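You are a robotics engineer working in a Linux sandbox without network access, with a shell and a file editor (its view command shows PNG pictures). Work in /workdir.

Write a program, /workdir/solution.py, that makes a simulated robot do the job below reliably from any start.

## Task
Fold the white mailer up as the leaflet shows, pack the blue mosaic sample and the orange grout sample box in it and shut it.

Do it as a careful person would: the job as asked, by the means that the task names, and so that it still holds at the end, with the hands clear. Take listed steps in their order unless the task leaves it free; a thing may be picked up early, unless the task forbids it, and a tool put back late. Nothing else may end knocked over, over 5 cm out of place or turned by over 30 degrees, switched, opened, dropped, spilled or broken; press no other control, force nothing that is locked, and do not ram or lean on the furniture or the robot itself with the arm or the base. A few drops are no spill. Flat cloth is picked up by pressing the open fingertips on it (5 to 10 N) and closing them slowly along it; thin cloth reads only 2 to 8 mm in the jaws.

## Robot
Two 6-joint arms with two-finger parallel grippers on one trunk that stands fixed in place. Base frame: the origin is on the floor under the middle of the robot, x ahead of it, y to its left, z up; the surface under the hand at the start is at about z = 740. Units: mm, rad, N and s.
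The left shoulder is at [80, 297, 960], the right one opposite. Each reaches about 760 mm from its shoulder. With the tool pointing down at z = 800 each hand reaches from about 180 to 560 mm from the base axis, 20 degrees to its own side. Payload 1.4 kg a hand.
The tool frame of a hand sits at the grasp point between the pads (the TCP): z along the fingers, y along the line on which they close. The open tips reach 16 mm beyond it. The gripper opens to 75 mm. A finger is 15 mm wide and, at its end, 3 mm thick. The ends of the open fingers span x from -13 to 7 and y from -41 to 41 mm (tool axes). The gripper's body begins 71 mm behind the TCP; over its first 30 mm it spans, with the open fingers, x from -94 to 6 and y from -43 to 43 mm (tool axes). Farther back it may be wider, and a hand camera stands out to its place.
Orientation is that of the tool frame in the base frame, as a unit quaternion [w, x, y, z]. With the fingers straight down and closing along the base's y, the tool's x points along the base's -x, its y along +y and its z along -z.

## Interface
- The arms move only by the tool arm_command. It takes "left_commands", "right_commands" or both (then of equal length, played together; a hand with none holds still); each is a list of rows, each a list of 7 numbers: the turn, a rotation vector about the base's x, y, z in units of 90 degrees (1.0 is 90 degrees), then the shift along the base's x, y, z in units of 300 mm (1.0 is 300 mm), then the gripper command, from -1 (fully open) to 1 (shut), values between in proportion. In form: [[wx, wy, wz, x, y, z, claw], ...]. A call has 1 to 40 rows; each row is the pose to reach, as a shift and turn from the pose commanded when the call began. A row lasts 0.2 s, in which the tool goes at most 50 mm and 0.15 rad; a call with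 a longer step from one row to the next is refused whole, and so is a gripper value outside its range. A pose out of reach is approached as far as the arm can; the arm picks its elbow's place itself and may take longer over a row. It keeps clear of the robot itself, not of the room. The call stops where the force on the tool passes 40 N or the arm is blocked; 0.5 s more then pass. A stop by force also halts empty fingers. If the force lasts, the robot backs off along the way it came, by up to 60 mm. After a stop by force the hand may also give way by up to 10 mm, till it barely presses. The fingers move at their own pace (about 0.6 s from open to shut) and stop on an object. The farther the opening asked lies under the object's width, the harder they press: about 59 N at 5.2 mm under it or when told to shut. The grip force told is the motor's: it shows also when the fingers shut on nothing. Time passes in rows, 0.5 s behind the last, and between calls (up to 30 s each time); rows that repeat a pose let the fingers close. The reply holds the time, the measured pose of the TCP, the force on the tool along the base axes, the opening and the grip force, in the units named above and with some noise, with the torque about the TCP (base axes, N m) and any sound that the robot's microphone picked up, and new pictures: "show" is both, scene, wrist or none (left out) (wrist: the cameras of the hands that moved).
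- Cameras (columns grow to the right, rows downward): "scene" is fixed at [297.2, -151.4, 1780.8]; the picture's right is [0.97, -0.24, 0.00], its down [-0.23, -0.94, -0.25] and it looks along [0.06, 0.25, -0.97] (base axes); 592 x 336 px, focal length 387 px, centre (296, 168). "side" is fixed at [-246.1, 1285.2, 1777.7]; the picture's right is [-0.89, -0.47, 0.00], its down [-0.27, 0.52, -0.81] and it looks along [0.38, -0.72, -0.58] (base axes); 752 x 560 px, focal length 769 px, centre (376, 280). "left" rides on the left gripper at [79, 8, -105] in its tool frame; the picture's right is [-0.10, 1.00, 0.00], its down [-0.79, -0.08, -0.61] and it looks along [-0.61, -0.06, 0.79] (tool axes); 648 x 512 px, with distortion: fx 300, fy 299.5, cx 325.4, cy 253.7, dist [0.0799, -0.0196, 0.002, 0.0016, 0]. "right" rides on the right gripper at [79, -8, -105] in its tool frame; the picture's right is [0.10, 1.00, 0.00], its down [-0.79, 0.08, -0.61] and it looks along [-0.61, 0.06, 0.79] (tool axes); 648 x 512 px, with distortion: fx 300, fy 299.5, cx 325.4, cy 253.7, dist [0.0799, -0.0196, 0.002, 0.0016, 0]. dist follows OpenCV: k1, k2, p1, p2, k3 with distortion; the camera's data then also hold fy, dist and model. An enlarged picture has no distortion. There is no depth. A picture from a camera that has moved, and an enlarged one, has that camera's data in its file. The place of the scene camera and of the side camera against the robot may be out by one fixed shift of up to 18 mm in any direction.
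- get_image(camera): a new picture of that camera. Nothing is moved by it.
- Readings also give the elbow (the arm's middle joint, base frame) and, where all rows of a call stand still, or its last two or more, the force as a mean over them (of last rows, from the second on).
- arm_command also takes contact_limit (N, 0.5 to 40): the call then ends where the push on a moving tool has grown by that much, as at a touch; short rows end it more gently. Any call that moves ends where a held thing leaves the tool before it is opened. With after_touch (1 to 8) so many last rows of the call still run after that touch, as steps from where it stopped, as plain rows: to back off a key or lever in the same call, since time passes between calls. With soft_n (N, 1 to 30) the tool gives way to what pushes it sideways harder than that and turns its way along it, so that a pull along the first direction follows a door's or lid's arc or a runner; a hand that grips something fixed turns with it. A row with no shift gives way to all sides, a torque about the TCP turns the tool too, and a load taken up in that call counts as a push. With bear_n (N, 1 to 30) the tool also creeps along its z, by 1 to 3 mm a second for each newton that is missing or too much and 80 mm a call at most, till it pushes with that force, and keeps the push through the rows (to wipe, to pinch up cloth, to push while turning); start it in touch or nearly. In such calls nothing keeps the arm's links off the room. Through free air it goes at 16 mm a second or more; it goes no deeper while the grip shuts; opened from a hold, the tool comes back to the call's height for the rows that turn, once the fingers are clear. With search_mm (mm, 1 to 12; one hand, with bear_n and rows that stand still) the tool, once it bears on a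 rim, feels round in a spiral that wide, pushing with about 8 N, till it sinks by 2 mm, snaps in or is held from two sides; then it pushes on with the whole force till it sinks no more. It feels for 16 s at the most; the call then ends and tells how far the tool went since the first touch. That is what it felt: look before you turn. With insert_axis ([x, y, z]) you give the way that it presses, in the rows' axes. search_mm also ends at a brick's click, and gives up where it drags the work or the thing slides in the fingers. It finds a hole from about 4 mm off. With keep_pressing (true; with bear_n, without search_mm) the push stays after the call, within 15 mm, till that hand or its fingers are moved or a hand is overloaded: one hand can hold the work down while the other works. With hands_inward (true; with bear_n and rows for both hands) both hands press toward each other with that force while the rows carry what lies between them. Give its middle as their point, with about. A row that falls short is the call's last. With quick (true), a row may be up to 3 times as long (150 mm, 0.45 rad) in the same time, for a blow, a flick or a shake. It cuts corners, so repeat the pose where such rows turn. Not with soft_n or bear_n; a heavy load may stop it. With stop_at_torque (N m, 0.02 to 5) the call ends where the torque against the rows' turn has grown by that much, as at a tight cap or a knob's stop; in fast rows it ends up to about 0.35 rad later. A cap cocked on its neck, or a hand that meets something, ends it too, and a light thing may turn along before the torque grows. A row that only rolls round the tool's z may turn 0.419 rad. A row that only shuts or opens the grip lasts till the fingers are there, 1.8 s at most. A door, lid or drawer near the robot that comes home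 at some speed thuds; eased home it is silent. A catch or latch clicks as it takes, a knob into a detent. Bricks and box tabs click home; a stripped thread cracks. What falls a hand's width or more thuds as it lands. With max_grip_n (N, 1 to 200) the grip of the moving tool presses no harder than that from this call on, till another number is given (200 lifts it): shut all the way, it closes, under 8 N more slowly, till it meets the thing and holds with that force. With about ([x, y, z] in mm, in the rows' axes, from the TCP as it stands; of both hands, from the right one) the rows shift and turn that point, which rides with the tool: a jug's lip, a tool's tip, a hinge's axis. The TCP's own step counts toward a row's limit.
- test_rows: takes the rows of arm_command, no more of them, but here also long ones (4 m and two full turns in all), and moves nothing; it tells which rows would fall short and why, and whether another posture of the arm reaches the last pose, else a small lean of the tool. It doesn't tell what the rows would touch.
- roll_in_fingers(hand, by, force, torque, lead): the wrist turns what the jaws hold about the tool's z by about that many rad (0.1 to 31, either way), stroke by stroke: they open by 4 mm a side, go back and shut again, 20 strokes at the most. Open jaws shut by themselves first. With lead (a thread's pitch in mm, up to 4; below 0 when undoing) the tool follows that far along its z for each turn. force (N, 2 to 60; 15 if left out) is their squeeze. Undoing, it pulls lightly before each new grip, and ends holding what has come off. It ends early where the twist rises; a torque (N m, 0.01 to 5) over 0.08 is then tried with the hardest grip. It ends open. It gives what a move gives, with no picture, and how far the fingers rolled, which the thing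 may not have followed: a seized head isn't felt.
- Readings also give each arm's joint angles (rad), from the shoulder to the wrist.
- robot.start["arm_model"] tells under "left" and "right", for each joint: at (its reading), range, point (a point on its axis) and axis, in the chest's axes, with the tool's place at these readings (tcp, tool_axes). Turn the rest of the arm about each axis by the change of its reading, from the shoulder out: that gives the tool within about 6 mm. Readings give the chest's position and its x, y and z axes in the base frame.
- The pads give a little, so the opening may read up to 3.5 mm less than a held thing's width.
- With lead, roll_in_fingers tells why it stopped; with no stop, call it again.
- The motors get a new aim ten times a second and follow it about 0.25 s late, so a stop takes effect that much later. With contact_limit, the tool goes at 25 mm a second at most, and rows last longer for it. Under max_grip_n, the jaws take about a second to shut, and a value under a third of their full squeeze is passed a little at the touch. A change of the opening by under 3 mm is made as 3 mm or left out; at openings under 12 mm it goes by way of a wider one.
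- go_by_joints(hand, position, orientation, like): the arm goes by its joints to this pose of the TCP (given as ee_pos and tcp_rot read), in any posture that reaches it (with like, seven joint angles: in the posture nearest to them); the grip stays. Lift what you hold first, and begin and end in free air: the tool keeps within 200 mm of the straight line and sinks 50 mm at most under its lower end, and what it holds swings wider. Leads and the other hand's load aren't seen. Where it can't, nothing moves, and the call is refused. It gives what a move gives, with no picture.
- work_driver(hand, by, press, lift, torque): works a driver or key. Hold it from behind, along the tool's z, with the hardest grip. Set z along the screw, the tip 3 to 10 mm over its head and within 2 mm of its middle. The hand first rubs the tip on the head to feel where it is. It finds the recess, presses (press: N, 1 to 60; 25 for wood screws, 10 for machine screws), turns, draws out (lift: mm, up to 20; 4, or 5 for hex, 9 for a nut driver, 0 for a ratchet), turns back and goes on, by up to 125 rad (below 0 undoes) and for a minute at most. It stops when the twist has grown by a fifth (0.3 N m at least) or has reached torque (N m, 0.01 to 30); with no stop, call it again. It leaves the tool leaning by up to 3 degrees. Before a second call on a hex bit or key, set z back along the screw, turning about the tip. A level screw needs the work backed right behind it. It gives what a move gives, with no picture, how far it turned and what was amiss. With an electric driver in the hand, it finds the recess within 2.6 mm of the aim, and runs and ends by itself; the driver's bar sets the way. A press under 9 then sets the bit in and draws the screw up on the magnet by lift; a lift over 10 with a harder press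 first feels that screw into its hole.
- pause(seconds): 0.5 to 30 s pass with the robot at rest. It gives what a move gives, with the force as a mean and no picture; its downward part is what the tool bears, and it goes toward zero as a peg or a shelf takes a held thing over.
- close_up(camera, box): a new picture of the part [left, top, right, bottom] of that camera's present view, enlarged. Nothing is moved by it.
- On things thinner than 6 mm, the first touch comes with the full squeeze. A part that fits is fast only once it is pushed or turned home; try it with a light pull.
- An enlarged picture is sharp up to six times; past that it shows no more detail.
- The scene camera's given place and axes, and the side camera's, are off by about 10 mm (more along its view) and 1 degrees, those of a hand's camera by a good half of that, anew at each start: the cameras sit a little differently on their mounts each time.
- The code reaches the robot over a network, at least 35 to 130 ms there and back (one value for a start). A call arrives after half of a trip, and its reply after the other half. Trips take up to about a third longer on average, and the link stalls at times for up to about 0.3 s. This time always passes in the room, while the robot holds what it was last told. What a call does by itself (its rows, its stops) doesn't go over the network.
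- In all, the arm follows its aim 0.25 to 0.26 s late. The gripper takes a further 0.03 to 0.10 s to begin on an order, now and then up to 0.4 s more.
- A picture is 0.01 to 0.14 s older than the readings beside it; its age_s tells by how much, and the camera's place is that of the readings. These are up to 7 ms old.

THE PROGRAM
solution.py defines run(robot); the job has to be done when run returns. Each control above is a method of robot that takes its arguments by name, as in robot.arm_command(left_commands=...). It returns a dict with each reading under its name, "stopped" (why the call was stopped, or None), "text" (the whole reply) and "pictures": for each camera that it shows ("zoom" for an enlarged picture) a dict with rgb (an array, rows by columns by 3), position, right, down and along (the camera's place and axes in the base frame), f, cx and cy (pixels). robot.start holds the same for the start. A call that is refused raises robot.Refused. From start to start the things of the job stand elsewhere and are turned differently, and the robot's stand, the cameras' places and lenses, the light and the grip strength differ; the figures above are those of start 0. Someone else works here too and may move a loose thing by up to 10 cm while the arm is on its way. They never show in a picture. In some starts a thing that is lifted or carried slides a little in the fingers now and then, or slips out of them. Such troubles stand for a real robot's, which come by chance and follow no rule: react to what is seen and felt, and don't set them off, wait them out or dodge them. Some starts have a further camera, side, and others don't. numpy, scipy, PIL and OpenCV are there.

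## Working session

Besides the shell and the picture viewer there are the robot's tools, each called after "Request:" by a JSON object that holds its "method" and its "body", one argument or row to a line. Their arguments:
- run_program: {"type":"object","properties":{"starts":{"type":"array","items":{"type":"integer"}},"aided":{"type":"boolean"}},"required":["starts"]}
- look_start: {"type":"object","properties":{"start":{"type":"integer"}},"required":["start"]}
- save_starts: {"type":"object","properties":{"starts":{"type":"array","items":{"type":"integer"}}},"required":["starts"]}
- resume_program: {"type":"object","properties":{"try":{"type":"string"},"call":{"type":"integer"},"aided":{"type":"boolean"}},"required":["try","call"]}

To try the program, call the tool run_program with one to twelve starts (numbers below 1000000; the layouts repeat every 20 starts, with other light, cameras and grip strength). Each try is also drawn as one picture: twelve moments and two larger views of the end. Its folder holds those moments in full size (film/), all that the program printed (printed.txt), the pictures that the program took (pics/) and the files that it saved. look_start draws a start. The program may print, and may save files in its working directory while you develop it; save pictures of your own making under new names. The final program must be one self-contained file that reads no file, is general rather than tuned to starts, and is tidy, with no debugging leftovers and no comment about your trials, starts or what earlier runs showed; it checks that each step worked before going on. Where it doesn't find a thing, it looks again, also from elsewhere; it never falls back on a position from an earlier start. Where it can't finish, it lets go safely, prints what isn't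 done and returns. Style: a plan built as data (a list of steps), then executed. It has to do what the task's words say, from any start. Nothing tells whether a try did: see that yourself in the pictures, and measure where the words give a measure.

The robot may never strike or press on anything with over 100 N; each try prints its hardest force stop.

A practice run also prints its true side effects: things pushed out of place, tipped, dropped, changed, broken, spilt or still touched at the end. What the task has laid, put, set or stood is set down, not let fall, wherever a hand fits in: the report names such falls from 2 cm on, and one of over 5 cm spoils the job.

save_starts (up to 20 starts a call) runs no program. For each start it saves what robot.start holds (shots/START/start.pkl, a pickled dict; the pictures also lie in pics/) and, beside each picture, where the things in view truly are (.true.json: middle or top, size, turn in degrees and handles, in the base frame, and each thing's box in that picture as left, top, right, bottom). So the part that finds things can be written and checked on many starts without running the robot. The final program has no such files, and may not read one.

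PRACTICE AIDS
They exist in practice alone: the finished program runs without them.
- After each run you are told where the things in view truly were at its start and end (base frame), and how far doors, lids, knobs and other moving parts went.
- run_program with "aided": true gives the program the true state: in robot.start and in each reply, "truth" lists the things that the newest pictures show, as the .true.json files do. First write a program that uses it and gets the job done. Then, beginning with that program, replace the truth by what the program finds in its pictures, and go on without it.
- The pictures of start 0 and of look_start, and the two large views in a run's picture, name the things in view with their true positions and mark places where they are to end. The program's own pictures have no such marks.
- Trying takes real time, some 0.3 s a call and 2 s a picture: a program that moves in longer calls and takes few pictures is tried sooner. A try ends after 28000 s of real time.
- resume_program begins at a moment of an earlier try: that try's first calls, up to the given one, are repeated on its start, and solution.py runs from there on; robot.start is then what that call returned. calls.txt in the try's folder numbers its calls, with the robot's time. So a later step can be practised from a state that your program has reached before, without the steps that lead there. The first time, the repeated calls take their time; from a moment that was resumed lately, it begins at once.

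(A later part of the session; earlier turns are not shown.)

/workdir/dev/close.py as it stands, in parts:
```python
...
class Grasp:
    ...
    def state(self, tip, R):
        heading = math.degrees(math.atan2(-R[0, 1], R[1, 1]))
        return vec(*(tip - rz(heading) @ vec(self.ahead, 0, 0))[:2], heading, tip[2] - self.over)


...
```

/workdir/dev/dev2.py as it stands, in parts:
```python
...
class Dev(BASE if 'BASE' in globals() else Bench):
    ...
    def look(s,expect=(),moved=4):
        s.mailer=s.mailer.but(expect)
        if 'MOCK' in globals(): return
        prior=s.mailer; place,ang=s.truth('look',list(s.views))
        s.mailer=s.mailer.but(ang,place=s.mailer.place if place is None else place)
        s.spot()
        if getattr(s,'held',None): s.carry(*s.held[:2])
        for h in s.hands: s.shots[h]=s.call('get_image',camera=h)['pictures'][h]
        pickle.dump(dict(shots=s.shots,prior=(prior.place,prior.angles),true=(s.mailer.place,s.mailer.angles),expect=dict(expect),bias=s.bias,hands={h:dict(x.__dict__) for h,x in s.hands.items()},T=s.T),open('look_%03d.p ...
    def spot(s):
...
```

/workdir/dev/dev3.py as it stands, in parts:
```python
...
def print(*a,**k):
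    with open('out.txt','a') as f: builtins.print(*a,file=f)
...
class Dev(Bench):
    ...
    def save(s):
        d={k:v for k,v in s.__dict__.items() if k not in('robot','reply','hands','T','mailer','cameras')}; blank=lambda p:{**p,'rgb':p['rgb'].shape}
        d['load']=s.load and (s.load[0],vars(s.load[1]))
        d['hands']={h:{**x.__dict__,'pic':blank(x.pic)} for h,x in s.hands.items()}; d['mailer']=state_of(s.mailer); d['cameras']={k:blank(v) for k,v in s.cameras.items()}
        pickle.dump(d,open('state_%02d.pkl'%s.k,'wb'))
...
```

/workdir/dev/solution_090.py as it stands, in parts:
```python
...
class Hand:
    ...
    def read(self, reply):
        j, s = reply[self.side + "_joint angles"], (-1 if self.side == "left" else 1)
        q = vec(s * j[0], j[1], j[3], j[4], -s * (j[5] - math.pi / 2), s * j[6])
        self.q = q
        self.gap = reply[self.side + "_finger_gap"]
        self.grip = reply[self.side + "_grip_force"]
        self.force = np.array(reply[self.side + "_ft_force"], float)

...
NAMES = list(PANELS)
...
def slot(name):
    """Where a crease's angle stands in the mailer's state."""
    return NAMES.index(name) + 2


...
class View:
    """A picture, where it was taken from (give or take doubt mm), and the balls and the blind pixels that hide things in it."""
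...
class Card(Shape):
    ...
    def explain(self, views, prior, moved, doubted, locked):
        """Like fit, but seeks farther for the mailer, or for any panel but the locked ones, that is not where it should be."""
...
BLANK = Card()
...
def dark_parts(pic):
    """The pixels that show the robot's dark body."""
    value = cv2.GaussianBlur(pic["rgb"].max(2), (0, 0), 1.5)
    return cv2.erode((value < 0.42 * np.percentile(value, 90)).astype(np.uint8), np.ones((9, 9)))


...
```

```bash
cd /workdir; sed -n '95,331p' dev/see.py
```

```text
    def places(self, states, local, owner):
        R, t = self.posed(states)
        points = np.empty((len(states), len(local), 3))
        for k in np.unique(owner):
            points[:, owner == k] = local[owner == k] @ R[:, k].transpose(0, 2, 1) + t[:, k, None]
        return points

    def scores(self, views, state, states, slop, parts=None):
        """How well each of the states, which lie round state, explains the views; slop is in mm."""
        total = np.zeros(len(states))
        for view in views:
            local, owner, n = self.rims(view, state)
            mine = np.flatnonzero(np.isin(owner, range(self.parts) if parts is None else parts))
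            stride = len(mine) * len(states) // 1500000 + 1
            local, owner, n = (a[mine[::stride]] for a in (local, owner, n))
            if len(local):
                scale = view.pic["f"] / np.median((self.places(state[None], local, owner)[0] - view.eye) @ view.axes[:, 2])
                uv = view.pixels(self.places(states, local, owner))
                total += stride * (view.support(self.tint, uv, n, scale * math.hypot(slop, 0.6 * view.doubt)) - 0.35).sum(1)
        return total

    def leverage(self, view, state):
        """The rim points' pixels, normals and parts, and how far they move with each part of the state and a shift of the camera."""
        local, owner, n = self.rims(view, state)
        points = self.places(state + 0.05 * np.vstack([np.zeros(len(state)), np.eye(len(state))]), local, owner)
        uv = view.pixels(np.concatenate([points, points[0] + 0.05 * np.eye(3)[:, None]]))
        return uv[0], n, owner, ((uv[1:] - uv[0]) * n).sum(2).T / 0.05

    @staticmethod
    def information(view, J, weights):
        """What weighted rim points tell of the state, with the camera's own error taken out."""
        H = J.T @ (J * weights[:, None])
        gain = np.linalg.solve(H[-3:, -3:] + np.eye(3) / view.doubt ** 2, H[-3:, :-3]).T
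        return H[:-3, :-3] - gain @ H[-3:, :-3], gain

    def refine(self, views, prior, spread, state):
        """Fits the state to the nearest steps."""
        shifts = np.zeros((len(views), 3))
        for reach in (6, 4, 3, 2.5, 2):
            H, g, counts, parts = np.diag(spread ** -2.0), (prior - state) / spread ** 2, np.zeros((2, self.parts)), []
            for view, shift in zip(views, shifts):
                uv, n, owner, J = self.leverage(view, state)
                s = (J[:, -3:] @ shift)[:, None] + np.arange(-reach, reach + 0.01, 0.5)
                steps = view.steps(self.tint, uv[:, None] + s[..., None] * n[:, None], n[:, None])
                rows, k = np.arange(len(s)), np.argmax(np.minimum(steps, 0.06 + 0.2 * steps) * (1 - 0.4 * np.linspace(-1, 1, s.shape[1]) ** 2), 1)
                inside, k = (k > 0) & (k < s.shape[1] - 1), np.clip(k, 1, s.shape[1] - 2)
                a, b, c = (steps[rows, k + i] for i in (-1, 0, 1))
                miss = s[rows, k] + 0.5 * np.clip(0.5 * (a - c) / np.minimum(a - 2 * b + c, -1e-4), -1, 1)
                found = inside * np.clip((b - 0.012) / 0.02, 0, 1) / (1 + ((miss - J[:, -3:] @ shift) / (0.6 * reach)) ** 4)
                weights = found / 1.5 ** 2
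                part, gain = self.information(view, J, weights)
                pull = J.T @ (weights * miss)
                H, g = H + part, g + pull[:-3] - gain @ pull[-3:]
                counts += [np.bincount(owner, w, self.parts) for w in (None, found)]
                parts.append((J, weights, miss))
            change = np.linalg.solve(H, g)
            state = state + change
            for view, shift, (J, weights, miss) in zip(views, shifts, parts):
                K = J[:, -3:] * weights[:, None]
                shift[:] = np.linalg.solve(K.T @ J[:, -3:] + np.eye(3) / view.doubt ** 2, K.T @ (miss - J[:, :-3] @ change))
        return Fit(state, H, *counts)

    def home_in(self, views, state, reach, turn, parts=None):
        """The best place within reach mm and turn degrees, from coarse to fine."""
        slop = 9
        while slop > 1.5:
            slop = np.clip(reach / 5, 1.5, 8)
            step, best = math.degrees(slop / self.radius), []
            for middle in grid(state, {2: (turn + 8, 16) if turn > 8 else (0, 1)}):
                states = grid(middle, {0: (reach, slop), 1: (reach, slop), 2: (min(turn, 8), min(step, 8))})
                merit = self.scores(views, middle, states, 0.8 * slop, parts) - 4 * ((states - state) ** 2)[:, :2].sum(1) / reach ** 2
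                best.append((merit.max(), tuple(states[np.argmax(merit)])))
            state, reach, turn = vec(*max(best)[1]), 1.5 * slop, 1.5 * step
        return state


class Fit:
    """A fitted state, its information, and for each part how many rim points were sought and found."""

    def __init__(self, state, information, sought, found):
        self.state, self.information, self.sought, self.found = state, information, sought, found
        self.doubt, self.merit = np.sqrt(np.diag(np.linalg.inv(information))), (found - 0.35 * sought).sum()

    def seen(self, parts=slice(None), least=8, share=0.45):
        return self.found[parts].sum() >= max(least, share * self.sought[parts].sum())


def rim_points():
    """Points round each panel on the flat blank: x, y, outward normal, panel, and whether they lie on a crease."""
    rows = []
    for k, (name, (_, _, _, outline)) in enumerate(PANELS.items()):
        creases = [(vec(*p), vec(*way)) for other, (parent, p, way, _) in PANELS.items() if parent and name in (other, parent)]
        for a, b, n in zip(np.array(outline, float), np.roll(outline, -1, 0), BORDERS[name][0]):
            count = int(np.linalg.norm(b - a) / 6)
            bent = any(abs((a - p) @ way) + abs((b - p) @ way) < 0.1 for p, way in creases)
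            for x, y in (a + (b - a) * (i + 0.5) / count for i in range(count)):
                notch, tab = x < -126 and abs(y) < 11, abs(y) > 233 and 20 < abs(x) < 47
                if not (notch or tab or name.endswith("top") or name == "floor"):
                    rows.append((x, y, *n, k, bent))
    slots = product((-42, -34, -26, 26, 34, 42), (1, -1), ((99, -1), (94.6, 1)))
    return np.array(rows + [(x, s * y, 0, s * n, 0, False) for x, s, (y, n) in slots], float)


class Card(Shape):
    """The mailer: white faces against the warmer table and their own brown cut edges."""
    parts, radius = len(NAMES), 170
    rim = rim_points()
    fences = np.array([np.resize(np.column_stack(BORDERS[name]), (7, 3)) for name in NAMES])

    def posed(self, states):
        R, t = [turns(UP, states[:, 2])], [np.column_stack([states[:, :2], np.full(len(states), TABLE)])]
        for name in NAMES[1:]:
            parent, point, way, _ = PANELS[name]
            R0, t0, hinge, angles = R[NAMES.index(parent)], t[NAMES.index(parent)], vec(*point, 1.5), states[:, slot(name)]
            R.append(R0 @ turns(cross(vec(*way, 0), UP), angles if np.ptp(angles) else angles[:1]))
            t.append(t0 + R0 @ hinge - R[-1] @ hinge)
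        return np.stack(R, 1), np.stack(t, 1)

    def first_hits(self, R, t, eye, points, own=-1):
        """For rays from the eye through the points: where (1 at the point) each first meets a panel other than its own."""
        E, Q = np.einsum("pi,pij->pj", eye - t, R)[:, None], (points - t[:, None]) @ R
        share = (1.5 - E[..., 2]) / (Q[..., 2] - E[..., 2] + 1e-9)
        spot = E[..., :2] + share[..., None] * (Q - E)[..., :2]
        within = (spot @ self.fences[..., :2].transpose(0, 2, 1) - self.fences[:, None, :, 2]).max(2) < 0.8
        return np.where(within & (share > 0) & (np.arange(self.parts)[:, None] != own), share, np.inf).min(0)

    def rims(self, view, state):
        """The rim points that should show a step: their places in their panels' frames, their panels, their normals in the picture."""
        (R,), (t,) = self.posed(state[None])
        owner, bent = self.rim[:, 4].astype(int), self.rim[:, 5] > 0
        F, shift = R[owner], t[owner]
        inner = np.einsum("ni,ni->n", view.eye - shift, F[:, :, 2]) > 1.5
        local = np.column_stack([self.rim[:, :2] + 1.5 * self.rim[:, 2:4] * bent[:, None], CARD * inner])
        points, outward = np.einsum("nij,nj->ni", F, local) + shift, np.einsum("nij,nj->ni", F[:, :, :2], self.rim[:, 2:4])
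        along, back = np.cross(outward, F[:, :, 2]), view.eye - points
        far, across = np.linalg.norm(back, axis=1), np.cross(along, back)
        across *= (np.sign((across * outward).sum(1)) / (np.linalg.norm(across, axis=1) + 1e-9))[:, None]
        keep = view.shows(points) & ~(bent & inner) & (np.abs((along * back).sum(1)) < 0.92 * far)
        keep[keep] = self.first_hits(R, t, view.eye, (points - outward)[keep], owner[keep]) > 1 - 1 / far[keep]
        brown = ~bent & ((outward * back).sum(1) > 0.35 * far) | (owner == 0)
        keep[keep] = brown[keep] | np.isinf(self.first_hits(R, t, view.eye, (points + 3 * across)[keep], owner[keep]))
        return local[keep], owner[keep], view.normals(points[keep], along[keep], across[keep])

    def fit(self, views, prior, moved, doubted=()):
        """Seeks the state round the prior: its place by moved mm, the doubted creases widely, the others a little."""
        spread = vec(moved, moved, moved / 3, *[10 if name in doubted else 0.01 if name.endswith(("outer", "top", "inner")) else 2 for name in NAMES[1:]])
        sure = [k for k in range(self.parts) if not any(k in branch(name) for name in doubted)]
        state = self.home_in(views, prior, 2.5 * moved, min(moved * 0.8, 40), sure)
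        for share, slop in ((2.5, 3), (0.7, 1.5)):
            for name in sorted({"back", "lid", *doubted}, key=NAMES.index):
                pair = [slot(n) for n in (name, {"back": "lid", "lid": "flap"}.get(name, name))]
                states = grid(state, {k: (share * spread[k], slop / 2) for k in pair})
                state = states[np.argmax(self.scores(views, state, states, slop, branch(name)) - 1.5 * (((states - prior) / spread) ** 2).sum(1))]
        return self.refine(views, prior, spread, state)

    def sweep(self, views, state, name):
        """The state with that crease at its best angle of all."""
        best = []
        for angle in range(0, 121, 15):
            middle = np.where(np.arange(len(state)) == slot(name), angle, state)
            states = grid(middle, {slot(name): (7.5, 1.5)})
            merit = self.scores(views, middle, states, 2, branch(name))
            best.append((merit.max(), tuple(states[np.argmax(merit)])))
        return vec(*max(best)[1])

    def explain(self, views, prior, moved, doubted, locked):
        """Like fit, but seeks farther for the mailer, or for any panel but the locked ones, that is not where it should be."""
        fit, doubted = self.fit(views, prior, moved, doubted), list(doubted)
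        if not fit.seen(least=40, share=0.55):
            other = self.fit(views, prior, 45, doubted)
            fit = other if other.merit > fit.merit + 15 else fit
        for k, name in enumerate(NAMES):
            if name not in locked and (fit.sought[k] >= 8 or name in doubted) and not fit.seen([k], 5, 0.4):
                other = self.fit(views, self.sweep(views, fit.state, name), 3, doubted + [name])
                if other.merit > fit.merit + 6 and other.seen(branch(name)):
                    fit, doubted = other, doubted + [name]
        return fit


BLANK = Card()


class Block(Shape):
    """A sample, known by the outline of its coloured part; its state ends with the height of its foot."""
    radius, screen = 55, None

    def __init__(self, size, coloured, tint, grip, weight, across):
        self.size, self.tint, self.grip, self.weight, self.across = vec(*size), tint, grip, weight, across
        rows = []
        for k, i, j in product(range(3), (1, -1), (1, -1)):
            along, a, b = np.roll(np.eye(3), -k, 0) * [[1], [i], [j]]
            for s in np.arange(3.5, coloured[k] - 3, 4):
                rows.append([(a + b - along - UP) * coloured / 2 + size[2] * UP + s * along, along, a, b])
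        self.rim = np.array(rows)

    def posed(self, states):
        return turns(UP, states[:, 2])[:, None], states[:, None, [0, 1, 3]]

    def rims(self, view, state):
        points, along, a, b = (self.rim @ rz(state[2]).T).transpose(1, 0, 2)
        points = points + state[[0, 1, 3]]
        facing = [(face * (view.eye - points)).sum(1) > 0 for face in (a, b)]
        keep = (facing[0] != facing[1]) & view.shows(points)
        if self.screen is not None:
            (R,), (t,) = BLANK.posed(state_of(self.screen)[None])
            for nearer in (0, 7):
                keep &= BLANK.first_hits(R, t, view.eye, points + nearer * unit(view.eye - points.mean(0)) * (1, 1, 0)) > 1
        return self.rim[keep, 0], np.zeros(keep.sum(), int), view.normals(points[keep], along[keep], (a + b)[keep])

    def fit(self, views, prior, reach, turn, rise):
        state = self.home_in(views, prior, reach, turn)
        states = grid(state, {0: (6, 2), 1: (6, 2), 3: (1.5 * rise, 4)})
        state = states[np.argmax(self.scores(views, state, states, 1.5) - ((states[:, 3] - prior[3]) / 6) ** 2)]
        return self.refine(views, np.r_[state[:3], prior[3]], vec(10, 10, 10, rise), state)

    def search(self, views, middle):
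        """The best fit within some 200 mm of that point."""
        tiles = grid(vec(*middle[:2], 0, middle[2]), {0: (130, 130), 1: (130, 130)})
        return max((self.fit(views, tile, 72, 82, 8) for tile in tiles), key=lambda fit: fit.merit)


SAMPLES = {"blue mosaic sample": Block((105, 50, 17), (100.6, 45.6, 0), (1, 0, -1), grip=30, weight=2.0, across=35),
           "orange grout sample box": Block((90, 46, 18), (90, 46, 18), (-1, 2, -1), grip=9, weight=0.5, across=-35)}


def dark_parts(pic):
    """The pixels that show the robot's dark body."""
    value = cv2.GaussianBlur(pic["rgb"].max(2), (0, 0), 1.5)
    return cv2.erode((value < 0.42 * np.percentile(value, 90)).astype(np.uint8), np.ones((9, 9)))


def cover(side, q, gap, margin):
    """Balls that hide what an arm hides."""
    _, _, P, _ = chain(side, q)
    balls = np.vstack([arm_balls(side, q, gap), beads(P[2], P[1], 42, 8)])
    return balls + np.outer(margin + 0.25 * balls[:, 3], (0, 0, 0, 1))
```

```bash
cd /workdir/dev; grep -n 'rivals\|bench.look(' folds.py close.py plan.py eyes.py | cut -c1-230; cat ev.py | head -50; ls ../runs/083_start45/look_348.pkl ../runs/083_start51/look_359.pkl
```

```text
folds.py:49:    bench.look({name: 17})
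folds.py:100:    bench.look({wall: top + 2}, 12)
folds.py:145:    bench.look({"back": now - 3}, 8)
folds.py:171:    bench.look({"back": 87, "lid": -2}, 6)
folds.py:221:        bench.look()
folds.py:276:    bench.look({name: 91, **leaning}, rivals=[{name: first, **leaning}])
folds.py:293:    bench.look({"back": 89})
folds.py:381:        bench.look(visits=(0, 0))
folds.py:454:        upright, *rivals = (dict(zip(parts, angles)) for angles in ((90, 70, 110), (52, 55, 64), (40, 55, 90), (40, 8, 15), (3, 2, 2)))
folds.py:456:            bench.look(upright, 4, visits, rivals, 0)
folds.py:480:        bench.look(visits=(0, 0))
close.py:115:    bench.look(visits=(0, 0))
close.py:126:    bench.look()
close.py:151:    bench.look()
close.py:184:    bench.look({name: 95}, rivals=[{name: first}])
close.py:238:    bench.look({"flap": 75, "lid": -2})
close.py:270:    bench.look({"lid": 26 + upright})
close.py:312:    bench.look((), 2, (1, 2), [{"lid": lid + upright, "flap": flap} for lid, flap in ((76, 100), (62, 75), (48, 70), (30, 75))], 18)
plan.py:63:        bench.look(moved=10)
plan.py:73:            bench.look(moved=10)
eyes.py:60:    def look(self, expect=(), moved=4.0, visits=(0, 2), rivals=(), trust=6):
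eyes.py:72:            fits = [BLANK.explain(views, state_of(known.but(angles)), moved, doubted, self.locked) for angles in (expect, *rivals)]
eyes.py:196:    bench.look()
# offline evaluation of see.py on saved looks: ev.py [-d] files
exec(open('/workdir/dev/pl.py').read())
import sys,glob,json,time,re
def hands_of(d):
    H={}
    for h,v in d['hands'].items(): x=Hand.__new__(Hand); x.__dict__.update(v); H[h]=x
    return H
_cal={}
def camcal(n,bias):
    if n not in _cal:
        st=pickle.load(open(f'/workdir/shots/{n}/start.pkl','rb')); T=[t for f in glob.glob(f'/workdir/shots/{n}/pics/*.true.json') for t in json.load(open(f))['things'] if t['name']=='white mailer'][0]
        m0=Mailer((*T['centre'][:2],T['yaw']+90)); m=Mailer(m0.place+bias); _cal[n]={}
        f=glob.glob(f'/workdir/runs/065_start{n}/look_022.pkl'); pics=pickle.load(open(f[0],'rb'))['shots'] if f else st['pictures']
        for k in('scene','side'):
            if k in pics:
                pic=pics[k]; B=rz(m0.place[2]); p0,C0=B.T@(pic['position']-m0.at(0,0,0)),B.T@axes_of(pic); p,C,I,cnt,sh=fit_blank(pic,p0,C0,(14,8,4,3,2))
                W=np.diag([1/12**2]*3+[1/3.5**2]*3); d=np.r_[p-p0,200*rotvec(C@C0.T)]; d=np.linalg.solve(I/4+W,I/4@d); p,C=p0+d[:3],rot(d[3:]/200)@C0
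                _cal[n][k]=(m.at(*p)-pic['position'],rz(m.place[2])@C@axes_of(pic).T)
    return _cal[n]
def views_of(d,n,which):
    H=hands_of(d); V={}; cal=camcal(n,d['bias'])
    for k,pic in d['shots'].items():
        if k not in which or pic is None: continue
        balls=np.vstack([cover(s,h.q+h.drift(h.q,h.error),h.gap,2 if s==k else 7) for s,h in H.items()])
        if k in H:
            eye,C=H[k].camera(); balls=balls[np.linalg.norm(balls[:,:3]-eye,axis=1)>balls[:,3]+12]; V[k]=View(pic,eye,C,balls,1.3)
        else: V[k]=View(pic,pic['position']+cal[k][0],cal[k][1]@axes_of(pic),balls,1.5)
    return V
def overlay(v,state,h=336):
    im=v.pic['rgb'].copy(); local,owner,n=v.rims(state)
    if len(local):
        uv=v.pixels(rim_places(state[None],local,owner)[0]); s=v.support(uv,n,2)
        for p,q in zip(uv,s): cv2.circle(im,tuple((p*8-4).astype(int)),10,(0,255,0) if q>.5 else (255,0,255),-1,cv2.LINE_AA,3)
    return cv2.resize(im,(int(im.shape[1]*h/im.shape[0]),h),interpolation=cv2.INTER_AREA)
ab=lambda k:''.join(w[0] for w in k.split()).upper()+('l' if k=='flap' else '')
if __name__=='__main__':
  rows=[]; which=[a[2:].split(',') for a in sys.argv if a[:2]=='-c']; which=which[0] if which else ('scene','side','left','right'); rng=np.random.default_rng(0)
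  for f in [a for a in sys.argv[1:] if a[0]!='-']:
    d=pickle.load(open(f,'rb')); n=int(re.search(r'start(\d+)',f)[1]); V=views_of(d,n,which); t=time.time()
    true=state_of(Mailer(*d['true'])); prior=true.copy(); doubted={k:10 for k in d['expect']}
    prior+=rng.normal(size=len(true))*spreads(4,doubted)*0.8
    x,cov,c=fit_mailer(list(V.values()),prior,4,doubted); sd=np.sqrt(np.diag(cov)); e=x-true
    print(f[-22:-4].replace('start','').replace('look_',''),'%.1fs'%(time.time()-t),e[:3],sd[:3],'%d/%d'%(c[1].sum(),c[0].sum()),' '.join('%s%s=%.0f:%+.1f(%.1f %d/%d)'%('*'*(k in doubted),ab(k),true[i+2],e[i+2],sd[i+2],c[1][branch(k)].sum(),c[0][branch(k)].sum()) for i,k in enumerate(NAMES) if i and (k in doubted or abs(e[i+2])>3)))
    if '-d' in sys.argv: r=np.hstack([overlay(v,x) for v in V.values()]); rows.append(np.pad(r,((0,0),(0,max(0,1900-r.shape[1])),(0,0)))[:,:1900])
  if rows: cv2.imwrite('/tmp/m.png',np.vstack(rows)[...,::-1])
../runs/083_start45/look_348.pkl
../runs/083_start51/look_359.pkl
```

```bash
cd /workdir/dev; cat > /tmp/rv.py <<'E'
import sys,pickle,glob,re
src=open('/workdir/dev/solution_090.py').read(); exec(src)
np.set_printoptions(precision=1,suppress=True,linewidth=170)
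def load(f):
    d=pickle.load(open(f,'rb')); V=[]
    for pic,eye,axes,balls,doubt in d['views']:
        pic={**pic,'rgb':cv2.imdecode(pic['rgb'],1)}
        V.append(View(pic,eye,axes,balls,doubt,dark_parts(pic)) if doubt>=2 else View(pic,eye,axes,balls,doubt))
    return d,V
def one(f):
    d,V=load(f); names=[n for n in d['expect'] if n.endswith('ear')]
    if not names or d['expect'][names[0]]!=91: return
    name=names[0]; k=NAMES.index(name); rival=d['prior'].copy(); rival[slot(name)]=d['mailer'][slot(name)]
    doubted=list(d['expect']); out=[]
    for p in(d['prior'],rival):
        fit=BLANK.explain(V,p,d['moved'],doubted,{'floor'}); plain=BLANK.fit(V,p,d['moved'],doubted)
        out.append((fit,'%5.1f m=%5.1f own %4.1f/%2d plain %5.1f'%(fit.state[slot(name)],fit.merit,fit.found[k],fit.sought[k],plain.state[slot(name)])))
    return '%s %-15s n=%d true %s | %s | %s | lead %.1f'%(f[8:-4].replace('_start','_').replace('look_',''),name,len(V),d['true'][1].get(name),out[0][1],out[1][1],out[0][0].merit-out[1][0].merit)
if __name__=='__main__':
    import multiprocessing as mp
    fs=[]
    for o in sorted(glob.glob('../runs/08[38]_start*/out.txt')):
        for l in open(o):
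            m=re.match(r'(\d+) t=\d+ look .*[LR][FB]E=-?\d+\([^)]*\)~',l)
            if m: fs.append(o[:-7]+'look_%03d.pkl'%int(m[1]))
    with mp.Pool(mp.cpu_count()) as P: R=[r for r in P.map(one,fs) if r]
    R.sort(key=lambda r:float(r.split()[-1])); print(len(R)); print('\n'.join(R[:22]))
E
nproc; time OMP_NUM_THREADS=1 timeout 500 python3 /tmp/rv.py; sed -n 440,470p folds.py; sed -n 150,190p close.py
```

```text
2
89
088_66/361 right front ear n=3 true 90.4 |  91.0 m=124.7 own 16.5/23 plain  91.0 |  90.9 m=136.3 own 15.3/23 plain  -1.8 | lead -11.6
083_77/221 left back ear   n=3 true 90.0 |  90.9 m=167.9 own 26.3/31 plain  90.9 |  90.9 m=173.3 own 26.3/31 plain  -0.4 | lead -5.5
088_78/392 right front ear n=3 true 86.6 |  87.4 m=151.1 own 13.8/23 plain  87.4 |  87.4 m=156.3 own 13.7/23 plain   8.1 | lead -5.2
083_55/229 left front ear  n=2 true 91.7 |  91.4 m=139.4 own 16.9/20 plain  91.4 |  91.8 m=144.3 own 18.2/21 plain  -0.6 | lead -4.8
088_73/218 left back ear   n=2 true 89.8 |  89.9 m=166.5 own 37.1/41 plain  89.9 |  89.9 m=170.1 own 37.0/41 plain  -7.6 | lead -3.6
083_77/354 right front ear n=3 true 90.3 |  90.8 m=160.7 own 11.0/16 plain  90.8 |  91.0 m=163.1 own 11.1/16 plain  -1.8 | lead -2.5
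088_66/342 right back ear  n=3 true 90.2 |  90.6 m=135.0 own 30.6/39 plain  90.6 |  90.7 m=137.6 own 29.2/39 plain -27.4 | lead -2.5
083_45/226 left back ear   n=3 true 89.0 |  89.4 m=215.0 own 44.2/50 plain  89.4 |  89.5 m=217.4 own 44.1/50 plain   8.0 | lead -2.4
083_53/360 right back ear  n=3 true 95.3 |  95.8 m=178.9 own 23.6/29 plain  95.8 |  95.9 m=181.2 own 22.7/29 plain -12.4 | lead -2.3
083_45/329 right back ear  n=3 true 92.9 |  93.8 m=177.2 own 15.7/30 plain  93.8 |  93.9 m=179.2 own 15.4/30 plain   7.6 | lead -2.0
088_62/215 left back ear   n=3 true 89.2 |  89.6 m=208.0 own 50.7/60 plain  89.6 |  89.5 m=210.1 own 51.4/60 plain -10.3 | lead -2.0
088_61/326 right back ear  n=3 true 94.7 |  95.7 m=173.1 own 11.0/20 plain  95.7 |  95.9 m=174.9 own 10.6/20 plain  -2.2 | lead -1.8
088_62/337 right back ear  n=3 true 92.7 |  93.5 m=163.8 own 45.0/54 plain  93.5 |  93.6 m=165.7 own 44.5/54 plain -33.4 | lead -1.8
083_77/335 right back ear  n=3 true 93.8 |  94.4 m=138.2 own 14.6/20 plain  94.4 |  95.4 m=139.8 own 10.8/21 plain  -2.6 | lead -1.5
088_66/230 left back ear   n=3 true 90.9 |  91.2 m=220.3 own 39.5/43 plain  91.2 |  91.1 m=221.6 own 39.8/43 plain  -5.0 | lead -1.3
083_40/356 right front ear n=3 true 87.4 |  87.8 m=140.6 own  9.6/14 plain  87.8 |  87.5 m=141.7 own  9.5/14 plain   6.0 | lead -1.2
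083_51/359 right front ear n=3 true 89.4 |  96.4 m=138.4 own  7.8/ 9 plain  96.4 |   3.7 m=139.6 own  6.6/11 plain   3.7 | lead -1.2
088_70/249 left back ear   n=3 true 89.9 |  90.5 m=232.7 own 41.1/47 plain  90.5 |  90.4 m=233.8 own 41.1/47 plain  -8.5 | lead -1.2
088_72/243 left back ear   n=3 true -4.5 |  -6.2 m=199.9 own 29.1/32 plain  89.9 |  -6.2 m=200.7 own 30.0/33 plain  -6.3 | lead -0.9
083_52/297 left front ear  n=3 true 91.3 |  91.0 m=187.9 own 25.9/27 plain  91.0 |  90.9 m=188.7 own 25.9/27 plain  21.7 | lead -0.8
083_53/246 left back ear   n=3 true 90.6 |  90.9 m=220.9 own 40.1/46 plain  90.9 |  90.9 m=221.5 own 40.1/46 plain  -4.4 | lead -0.7
083_56/333 right back ear  n=3 true 93.4 |  94.1 m=119.0 own 23.4/37 plain  94.1 |  94.3 m=119.6 own 22.6/37 plain   6.3 | lead -0.7

def take_side(bench, side):
    """Takes a finished side wall from above."""
    straddle(bench, side)
    grip_side(bench, side)
    note_side_grip(bench, side)


def fold_side(bench, side):
    """Folds a side wall up and over its ears and locks it; the hand stays astride it."""
    parts = [side + " " + name for name in ("outer", "top", "inner")]
    if not bench.attempt:
        bench.clicks = 0
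    elif bench.clicks < 2:
        upright, *rivals = (dict(zip(parts, angles)) for angles in ((90, 70, 110), (52, 55, 64), (40, 55, 90), (40, 8, 15), (3, 2, 2)))
        for visits in ((1, 1), (0, 2)):
            bench.look(upright, 4, visits, rivals, 0)
    if bench.mailer.angles[parts[0]] > 80:
        bench.mailer = bench.mailer.but(zip(parts, (90, 80, 100)))
        straddle(bench, side)
    else:
        roll_side(bench, side)
    seat_side(bench, side)


def shift_grip(bench, side, lean, height):
    """Grips the side wall that the jaws stand astride anew, with the wrist leaning away from the lid by that much."""
    hand, crease = bench.hands[side], Crease(bench.mailer, side + " outer")
    across = crease.locate(hand.pose()[0])[1]
    bench.go(side, (*hand.pose(), None, NO_PUSH), (None, None, 26), max_grip_n=200)
    bench.go(side, (crease.at(-4, across, 0, height), crease.axes(0, lean, SIGN[side])), step=10, turn=4)
    """One finger pushes the wing round while the other backs the lid, so far that the wing springs back only to square."""
    bench.look()
    mailer, name = bench.mailer, side + " wing"
    crease, first = Crease(mailer, name), mailer.angles[name]

    def stop(angle, lean, yaw):
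        stage = mailer.but({name: angle})
        forward, inward = crease.ray(90 - yaw), crease.ray(180 - yaw)
        R = frame(sind(lean) * inward - cosd(lean) * crease.along, cosd(lean) * inward + sind(lean) * crease.along)
        pusher = crease.at(199, 40, angle, -2) - forward * np.interp(angle, (40, 100), (3.5, 0))
        gap = max(0, (pusher - crease.origin) @ crease.up + np.interp(angle, (95, 115), (6, 1.5)))
        force = folding(stage, name, 40)
        backing = -min(0, force @ crease.up) * crease.up
        return pusher - forward * gap / 2, R, gap, wrench((forward * gap / 2, force), (-forward * gap / 2, backing)), stage

    def entry(*option):
        tip, R, gap = stop(first, *option)[:3]
        wider = 10 * (first > 20)
        tip = tip - 13 * crease.ray(first + 90) - wider / 2 * crease.up
        return tip - (45 + wider) * R[:, 2], tip, R, gap + wider

    angles = [a for a in (10, 30, 50, 70, 90, 105, 120, 135, 147, 157) if a > first + 3]
    option = bench.choose(side, product((55, 62, 48), (0, 6, -6, 12)), lambda *option: [
        (tip, R, gap, stage) for tip, R, gap, _, stage in (stop(a, *option) for a in angles[::-2])]
        + [(tip, *entry(*option)[2:], mailer) for tip in entry(*option)[:2]], (name, "lid"), 16)
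    outside, behind, R, gap = entry(*option)
    bench.fly(side, outside, R, gap, max_grip_n=200)
    bench.go(side, (behind,), step=20, rest=0)
    bench.track(side, [stop(a, *option)[:4] for a in angles], 2, step=12)
    bench.wait(5)
    bench.note("wing", side); bench.truth("wing", ["scene"])  #dev
    tip, R, gap, _, _ = stop(100, *option)
    bench.go(side, (stop(135, *option)[0], R, stop(135, *option)[2], NO_PUSH), (tip, R, gap + 14), step=12)
    bench.go(side, (tip - 60 * R[:, 2],), step=20, rest=0)
    bench.look({name: 95}, rivals=[{name: first}])
    if bench.mailer.angles[name] < 86:
        raise Trouble("the %s does not stay in" % name)


def flap_stop(mailer, angle, lid, along, lean, flip, torque=0.0):
    """The stop of a hand that holds the flap at that angle and bears down along the lid."""
real	0m56.532s
user	1m44.955s
sys	0m2.983s
```

```bash
cd /workdir; for s in 100 103 106 109 118; do echo == $s $(ls runs/090_start$s/pics | grep png | sort -n | sed 's/.png//; s/_zoom/z/; s/_right/R/; s/_left/L/' | tr '\n' ' '); done; sed -n '/^def pick/,/^def pin_wall/p' solution.py
```

```text
== 100 000L 000R 000_scene 000_side 006z 007z 010z 011R 013z 014R 016z 017R 020z 021R 023z 024R 027z 028R 030z 031R 034z 035R 039z 040L 043z 044L 047z 048L 050z 051L 054z 055L 057z 058L 061z 062L 064z 065L 068z 069z 070z 071z 073R 074z 075z 078R 079z 080z 084z 085z 086L 110z 111z 112L 114z 115z 116L 136z 137z 150z 151z 163z 164z 165R 169z 170z 171L 192z 193z 194L 196z 197z 198L 213z 214z 231z 232z 233L 250z 251z 252L 269z 270z 271L 281z 282z 283L 314z 315z 332z 333z 343z 344z 356z 357z 374z 375z 376R 393z 394z 395R 399z 400z 430z 431z 447z 448z 465z 466z 472R 476R 490z 491z 492R 494R 507R 508z 509z 510R 512R 517R 531z 532z 533R 535R 548R 549z 550z 551R 554z 555z 556L 564z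 565z 572z 573z 587z 588z 589R 596z 597z 608z 609z 610L 627z 628z 629L 640z 641z 642R 659z 660z 661R 667z 668z 669L 688z 689z 690R 714z 715z 718R 720z 721z 743z 744z 746R
== 103 000L 000R 000_scene 000_side 006z 007z 010z 011R 014z 015R 017z 018R 021z 022R 025z 026R 028z 029R 031z 032R 035z 036R 040z 041L 044z 045L 047z 048L 051z 052L 054z 055L 058z 059L 061z 062L 065z 066L 069z 070z 071z 072z 074R 075z 076z 079R 080z 081z 085z 086z 087L 110z 111z 112L 114z 115z 116L 136z 137z 150z 151z 163z 164z 165R 169z 170z 171L 191z 192z 193L 195z 196z 197L 219z 220z 224z 225z 228z 229z 230L 246z 247z 264z 265z 266L 284z 285z 286L 303z 304z 305L 313z 314z 315L 346z 347z 359z 360z 376z 377z 394z 395z 396R 413z 414z 415R 420z 421z 448z 449z 463z 464z 471R 476R 494z 495z 496R 498R 511R 512z 513z 514R 516R 521R 541z 542z 543R 545R 557R 558z 559z 560R 564z 565z 566L 575z 576z 582z 583z 598z 599z 600R 606z 607z 616z 617z 618L 634z 635z 636L 648z 649z 650R 666z 667z 668R 675z 676z 677L 695z 696z 697R 726z 727z 729R
== 106 000L 000R 000_scene 000_side 006z 007z 010z 011R 014z 015R 017z 018R 021z 022R 024z 025R 028z 029R 031z 032R 035z 036R 040z 041L 044z 045L 047z 048L 051z 052L 054z 055L 058z 059L 062z 063L 066z 067L 069z 070z 071z 073z 076R 077z 078z 081R 082z 083z 087z 088z 089L 115z 116z 117L 120z 121z 122L 142z 143z 154z 155z 167z 168z 169R 173z 174z 175L 197z 198z 199L 201z 202z 203L 221z 222z 240z 241z 242L 259z 260z 261L 278z 279z 280L 287z 288z 289L 320z 321z 333z 334z 351z 352z 369z 370z 371R 388z 389z 390R 397z 398z 427z 428z 447z 448z 455R 459R 477z 478z 479R 481R 494R 495z 496z 497R 499R 501z 502z 504R 505z 506z 509R 513R 529z 530z 531R 533R 544R 545z 546z 547R 550z 551z 552L 563z 564z 574z 575z 589z 590z 591R 599z 600z 608z 609z 610L 627z 628z 629L 638z 639z 640R 657z 658z 659R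 665z 666z 667L 685z 686z 687R 708z 709z 712R
== 109 000L 000R 000_scene 000_side 006z 007z 010z 011R 013z 014R 016z 018R 020z 021R 024z 025R 027z 028R 031z 032R 034z 035R 039z 040L 043z 044L 046z 047L 050z 051L 053z 054L 057z 058L 060z 062L 064z 065L 068z 069z 070z 071z 074R 075z 076z 079R 080z 081z 085z 086z 087L 110z 111z 112L 114z 115z 116L 130z 131z 142z 143z 155z 156z 157R 161z 162z 163L 182z 183z 184L 186z 187z 188L 206z 207z 225z 226z 227L 244z 245z 246L 264z 265z 266L 273z 274z 275L 306z 307z 320z 321z 334z 335z 352z 353z 354R 371z 372z 373R 376R 380z 381z 408z 409z 423z 424z 431R 433R 449z 450z 451R 453R 466R 467z 468z 469R 471R 473z 474z 476L 480R 481z 482z 484R 489R 500z 501z 502R 504R 513R 514z 515z 516R 519z 520z 521L 533z 534z 541z 542z 554z 555z 556R 562z 563z 574z 575z 576L 593z 594z 595L 603z 604z 605R 622z 623z 624R 630z 631z 632L 648z 649z 650R 671z 672z 674R
== 118 000L 000R 000_scene 000_side 006z 007z 010z 011R 013z 014R 017z 018R 020z 021R 024z 025R 027z 028R 031z 032R 035z 036R 040z 041L 044z 045L 047z 048L 051z 052L 054z 055L 058z 059L 061z 062L 065z 066L 069z 070z 071z 072z 074R 075z 076z 079R 080z 081z 085z 086z 087L 108z 109z 110L 113z 114z 115L 131z 132z 145z 146z 158z 159z 160R 164z 165z 166L 184z 185z 186L 188z 189z 190L 208z 209z 213z 214z 216z 217z 218L 237z 238z 255z 256z 258L 275z 276z 277L 294z 295z 296L 305z 306z 307L 337z 339z 359z 360z 377z 378z 395z 396z 405z 406z 419z 420z 437z 438z 439R 455z 456z 457R 461z 462z 478z 479z 480R 488z 489z 519z 520z 536z 537z 543R 548R 566z 567z 568R 570R 579R 580z 581z 582R 584R 589R 601z 602z 603R 605R 617R 618z 619z 620R 623z 624z 625L 634z 635z 642z 643z 657z 658z 659R 667z 668z 677z 678z 679L 696z 697z 698L 709z 710z 711R 728z 729z 730R 736z 737z 738L 755z 756z 757R 782z 783z 785R
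def pick(bench, side, name):
    """Takes a sample with the first grasp that has room, just over whatever it lies on, and lifts it a little."""
    hand, kind, state = bench.hands[side], SAMPLES[name], bench.samples[name]
    jaws = kind.size[1] + 17
    turns_ = sorted((0, 180, -180), key=lambda turn: abs(state[2] + turn - 60))
    way, roll, turn = bench.choose(side, product(GRASPS, (0, 8, -8), turns_), lambda way, roll, turn: [
        (*Grasp(*way).pose(state + (0, 0, turn, 0), lift, roll), jaws, bench.mailer) for lift in (0, 30, 60)], ("samples", "floor"), 6)
    grasp, state = Grasp(*way), state + (0, 0, turn, 0)
    bench.fly(side, *grasp.pose(state, 60, roll), jaws)
    for lifts in ((60, 24), (24, 2)):
        state = bench.spot_sample(side, name, state)
        if state is None:
            raise Trouble("the %s is not where it was" % name)
        bench.samples[name] = state
        bench.go(side, *[grasp.pose(state, lift, roll) for lift in lifts], step=10)
        bench.settle(side)
    if not bench.touch(side, DOWN, 32, 4, 2):
        raise Trouble("nothing is felt under the %s" % name)
    state[3] = hand.pose()[0][2] - 6 * abs(sind(grasp.lean)) - jaws / 2 * abs(sind(roll))
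    bench.go(side, grasp.pose(state, 0, roll))
    bench.settle(side)
    bench.go(side, (None, None, 0), rest=5, max_grip_n=kind.grip)
    if abs(hand.gap - kind.size[1]) > 5:
        raise Trouble("the %s is not between the fingers" % name)
    bench.load = side, grasp
    bring(bench, side, name, grasp.pose(state, 25, roll))


def bring(bench, side, name, *poses, step=25):
    """Carries the sample through these poses of the hand."""
    hand, kind = bench.hands[side], SAMPLES[name]
    try:
        bench.go(side, *[(*pose, None, kind.weight * UP) for pose in poses], step=step, tries=0)
    finally:
        bench.samples[name] = bench.load[1].state(*hand.pose())
    if abs(hand.gap - kind.size[1]) > 6:
        raise Trouble("the %s has slipped out" % name)


def set_down(bench, side, name, state, lifts):
    """Lowers the sample by these stages till it lies as in state, and lets go."""
    grasp = bench.load[1]
    for lift in lifts:
        bring(bench, side, name, grasp.pose(state, lift), step=15)
        bench.settle(side)
    bench.go(side, (*grasp.pose(state, -0.5), None, NO_PUSH), step=4, rest=2)
    bench.let_go(side, SAMPLES[name].size[1] + 12, rz(state[2]) @ vec(-12, 0, 85))
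    bench.forget(side)
    bench.samples[name] = state


def pack(bench, side, name):
    """Carries a sample low up to the mailer, lifts it over the wall and sets it down on the floor.

    One that could only be had with an awkward grasp is first put down in the open and taken anew."""
    across, clear = SAMPLES[name].across, 78

    def spot(x, y, z):
        return vec(*bench.mailer.at(x, y, 0)[:2], bench.mailer.place[2], TABLE + z)

    if bench.attempt and not bench.load:
        bench.seek_sample(side, name, vec(*bench.samples[name][:2], TABLE + 8))
        if is_packed(bench, name):
            return
    for _ in range(2):
        if not bench.load:
            pick(bench, side, name)
        grasp, (x, y, heading, _) = bench.load[1], bench.samples[name]
        beside = bench.mailer.locate(vec(x, y, 0))[1] < -150
        if not beside:
            bring(bench, side, name, grasp.pose(vec(x, y, heading, TABLE + clear)))
        height = bench.samples[name][3] - TABLE + 5
        if grasp.lean == GRASPS[0][0]:
            break
        set_down(bench, side, name, vec(min(bench.board[0] + 165, 500), bench.board[1], 80, TABLE), (height, 10))
    else:
        raise Trouble("the %s cannot be taken so that it goes in" % name)
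    if beside:
        bring(bench, side, name, grasp.pose(spot(0, -195, height)), grasp.pose(spot(-10, -170, clear)))
    bench.look(visits=(0, 0))
    bring(bench, side, name, *[grasp.pose(spot(x, across, clear)) for x in (-15, 4)])
    seen = bench.spot_sample(side, name, bench.samples[name], 8)
    if seen is not None:
        slid = bench.samples[name] - seen
        back = slid[:2] @ bench.mailer.way(1, 0, 0)[:2]
        grasp.ahead += back * (abs(back) > 4)
        grasp.over += min(slid[3], 8) * (slid[3] > 4)
    set_down(bench, side, name, spot(4, across, CARD), (72, 10))
    seen = bench.spot_sample(side, name, bench.samples[name])
    bench.look()
    if seen is not None:
        bench.samples[name] = seen
    if seen is None or not is_packed(bench, name):
        raise Trouble("the %s does not lie in its place" % name)


def pin_wall(bench, side):
```

```bash
cd /workdir; python3 - <<'E'
from PIL import Image, ImageDraw
fs=['100:714_zoom','100:715_zoom','100:718_right','103:219_zoom','103:220_zoom','118:208_zoom','106:497_right','106:499_right','106:504_right','109:469_right','109:471_right','109:480_right']
M=Image.new('RGB',(440*4,348*3))
for i,f in enumerate(fs):
    s,n=f.split(':'); im=Image.open('runs/090_start%s/pics/%s.png'%(s,n)).convert('RGB'); im=im.resize((440,int(440*im.size[1]/im.size[0])),Image.LANCZOS); ImageDraw.Draw(im).text((4,4),f,fill=(255,255,0)); M.paste(im,(440*(i%4),348*(i//4)))
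M.save('/tmp/retries.png')
E
```

```text
(no output)
```

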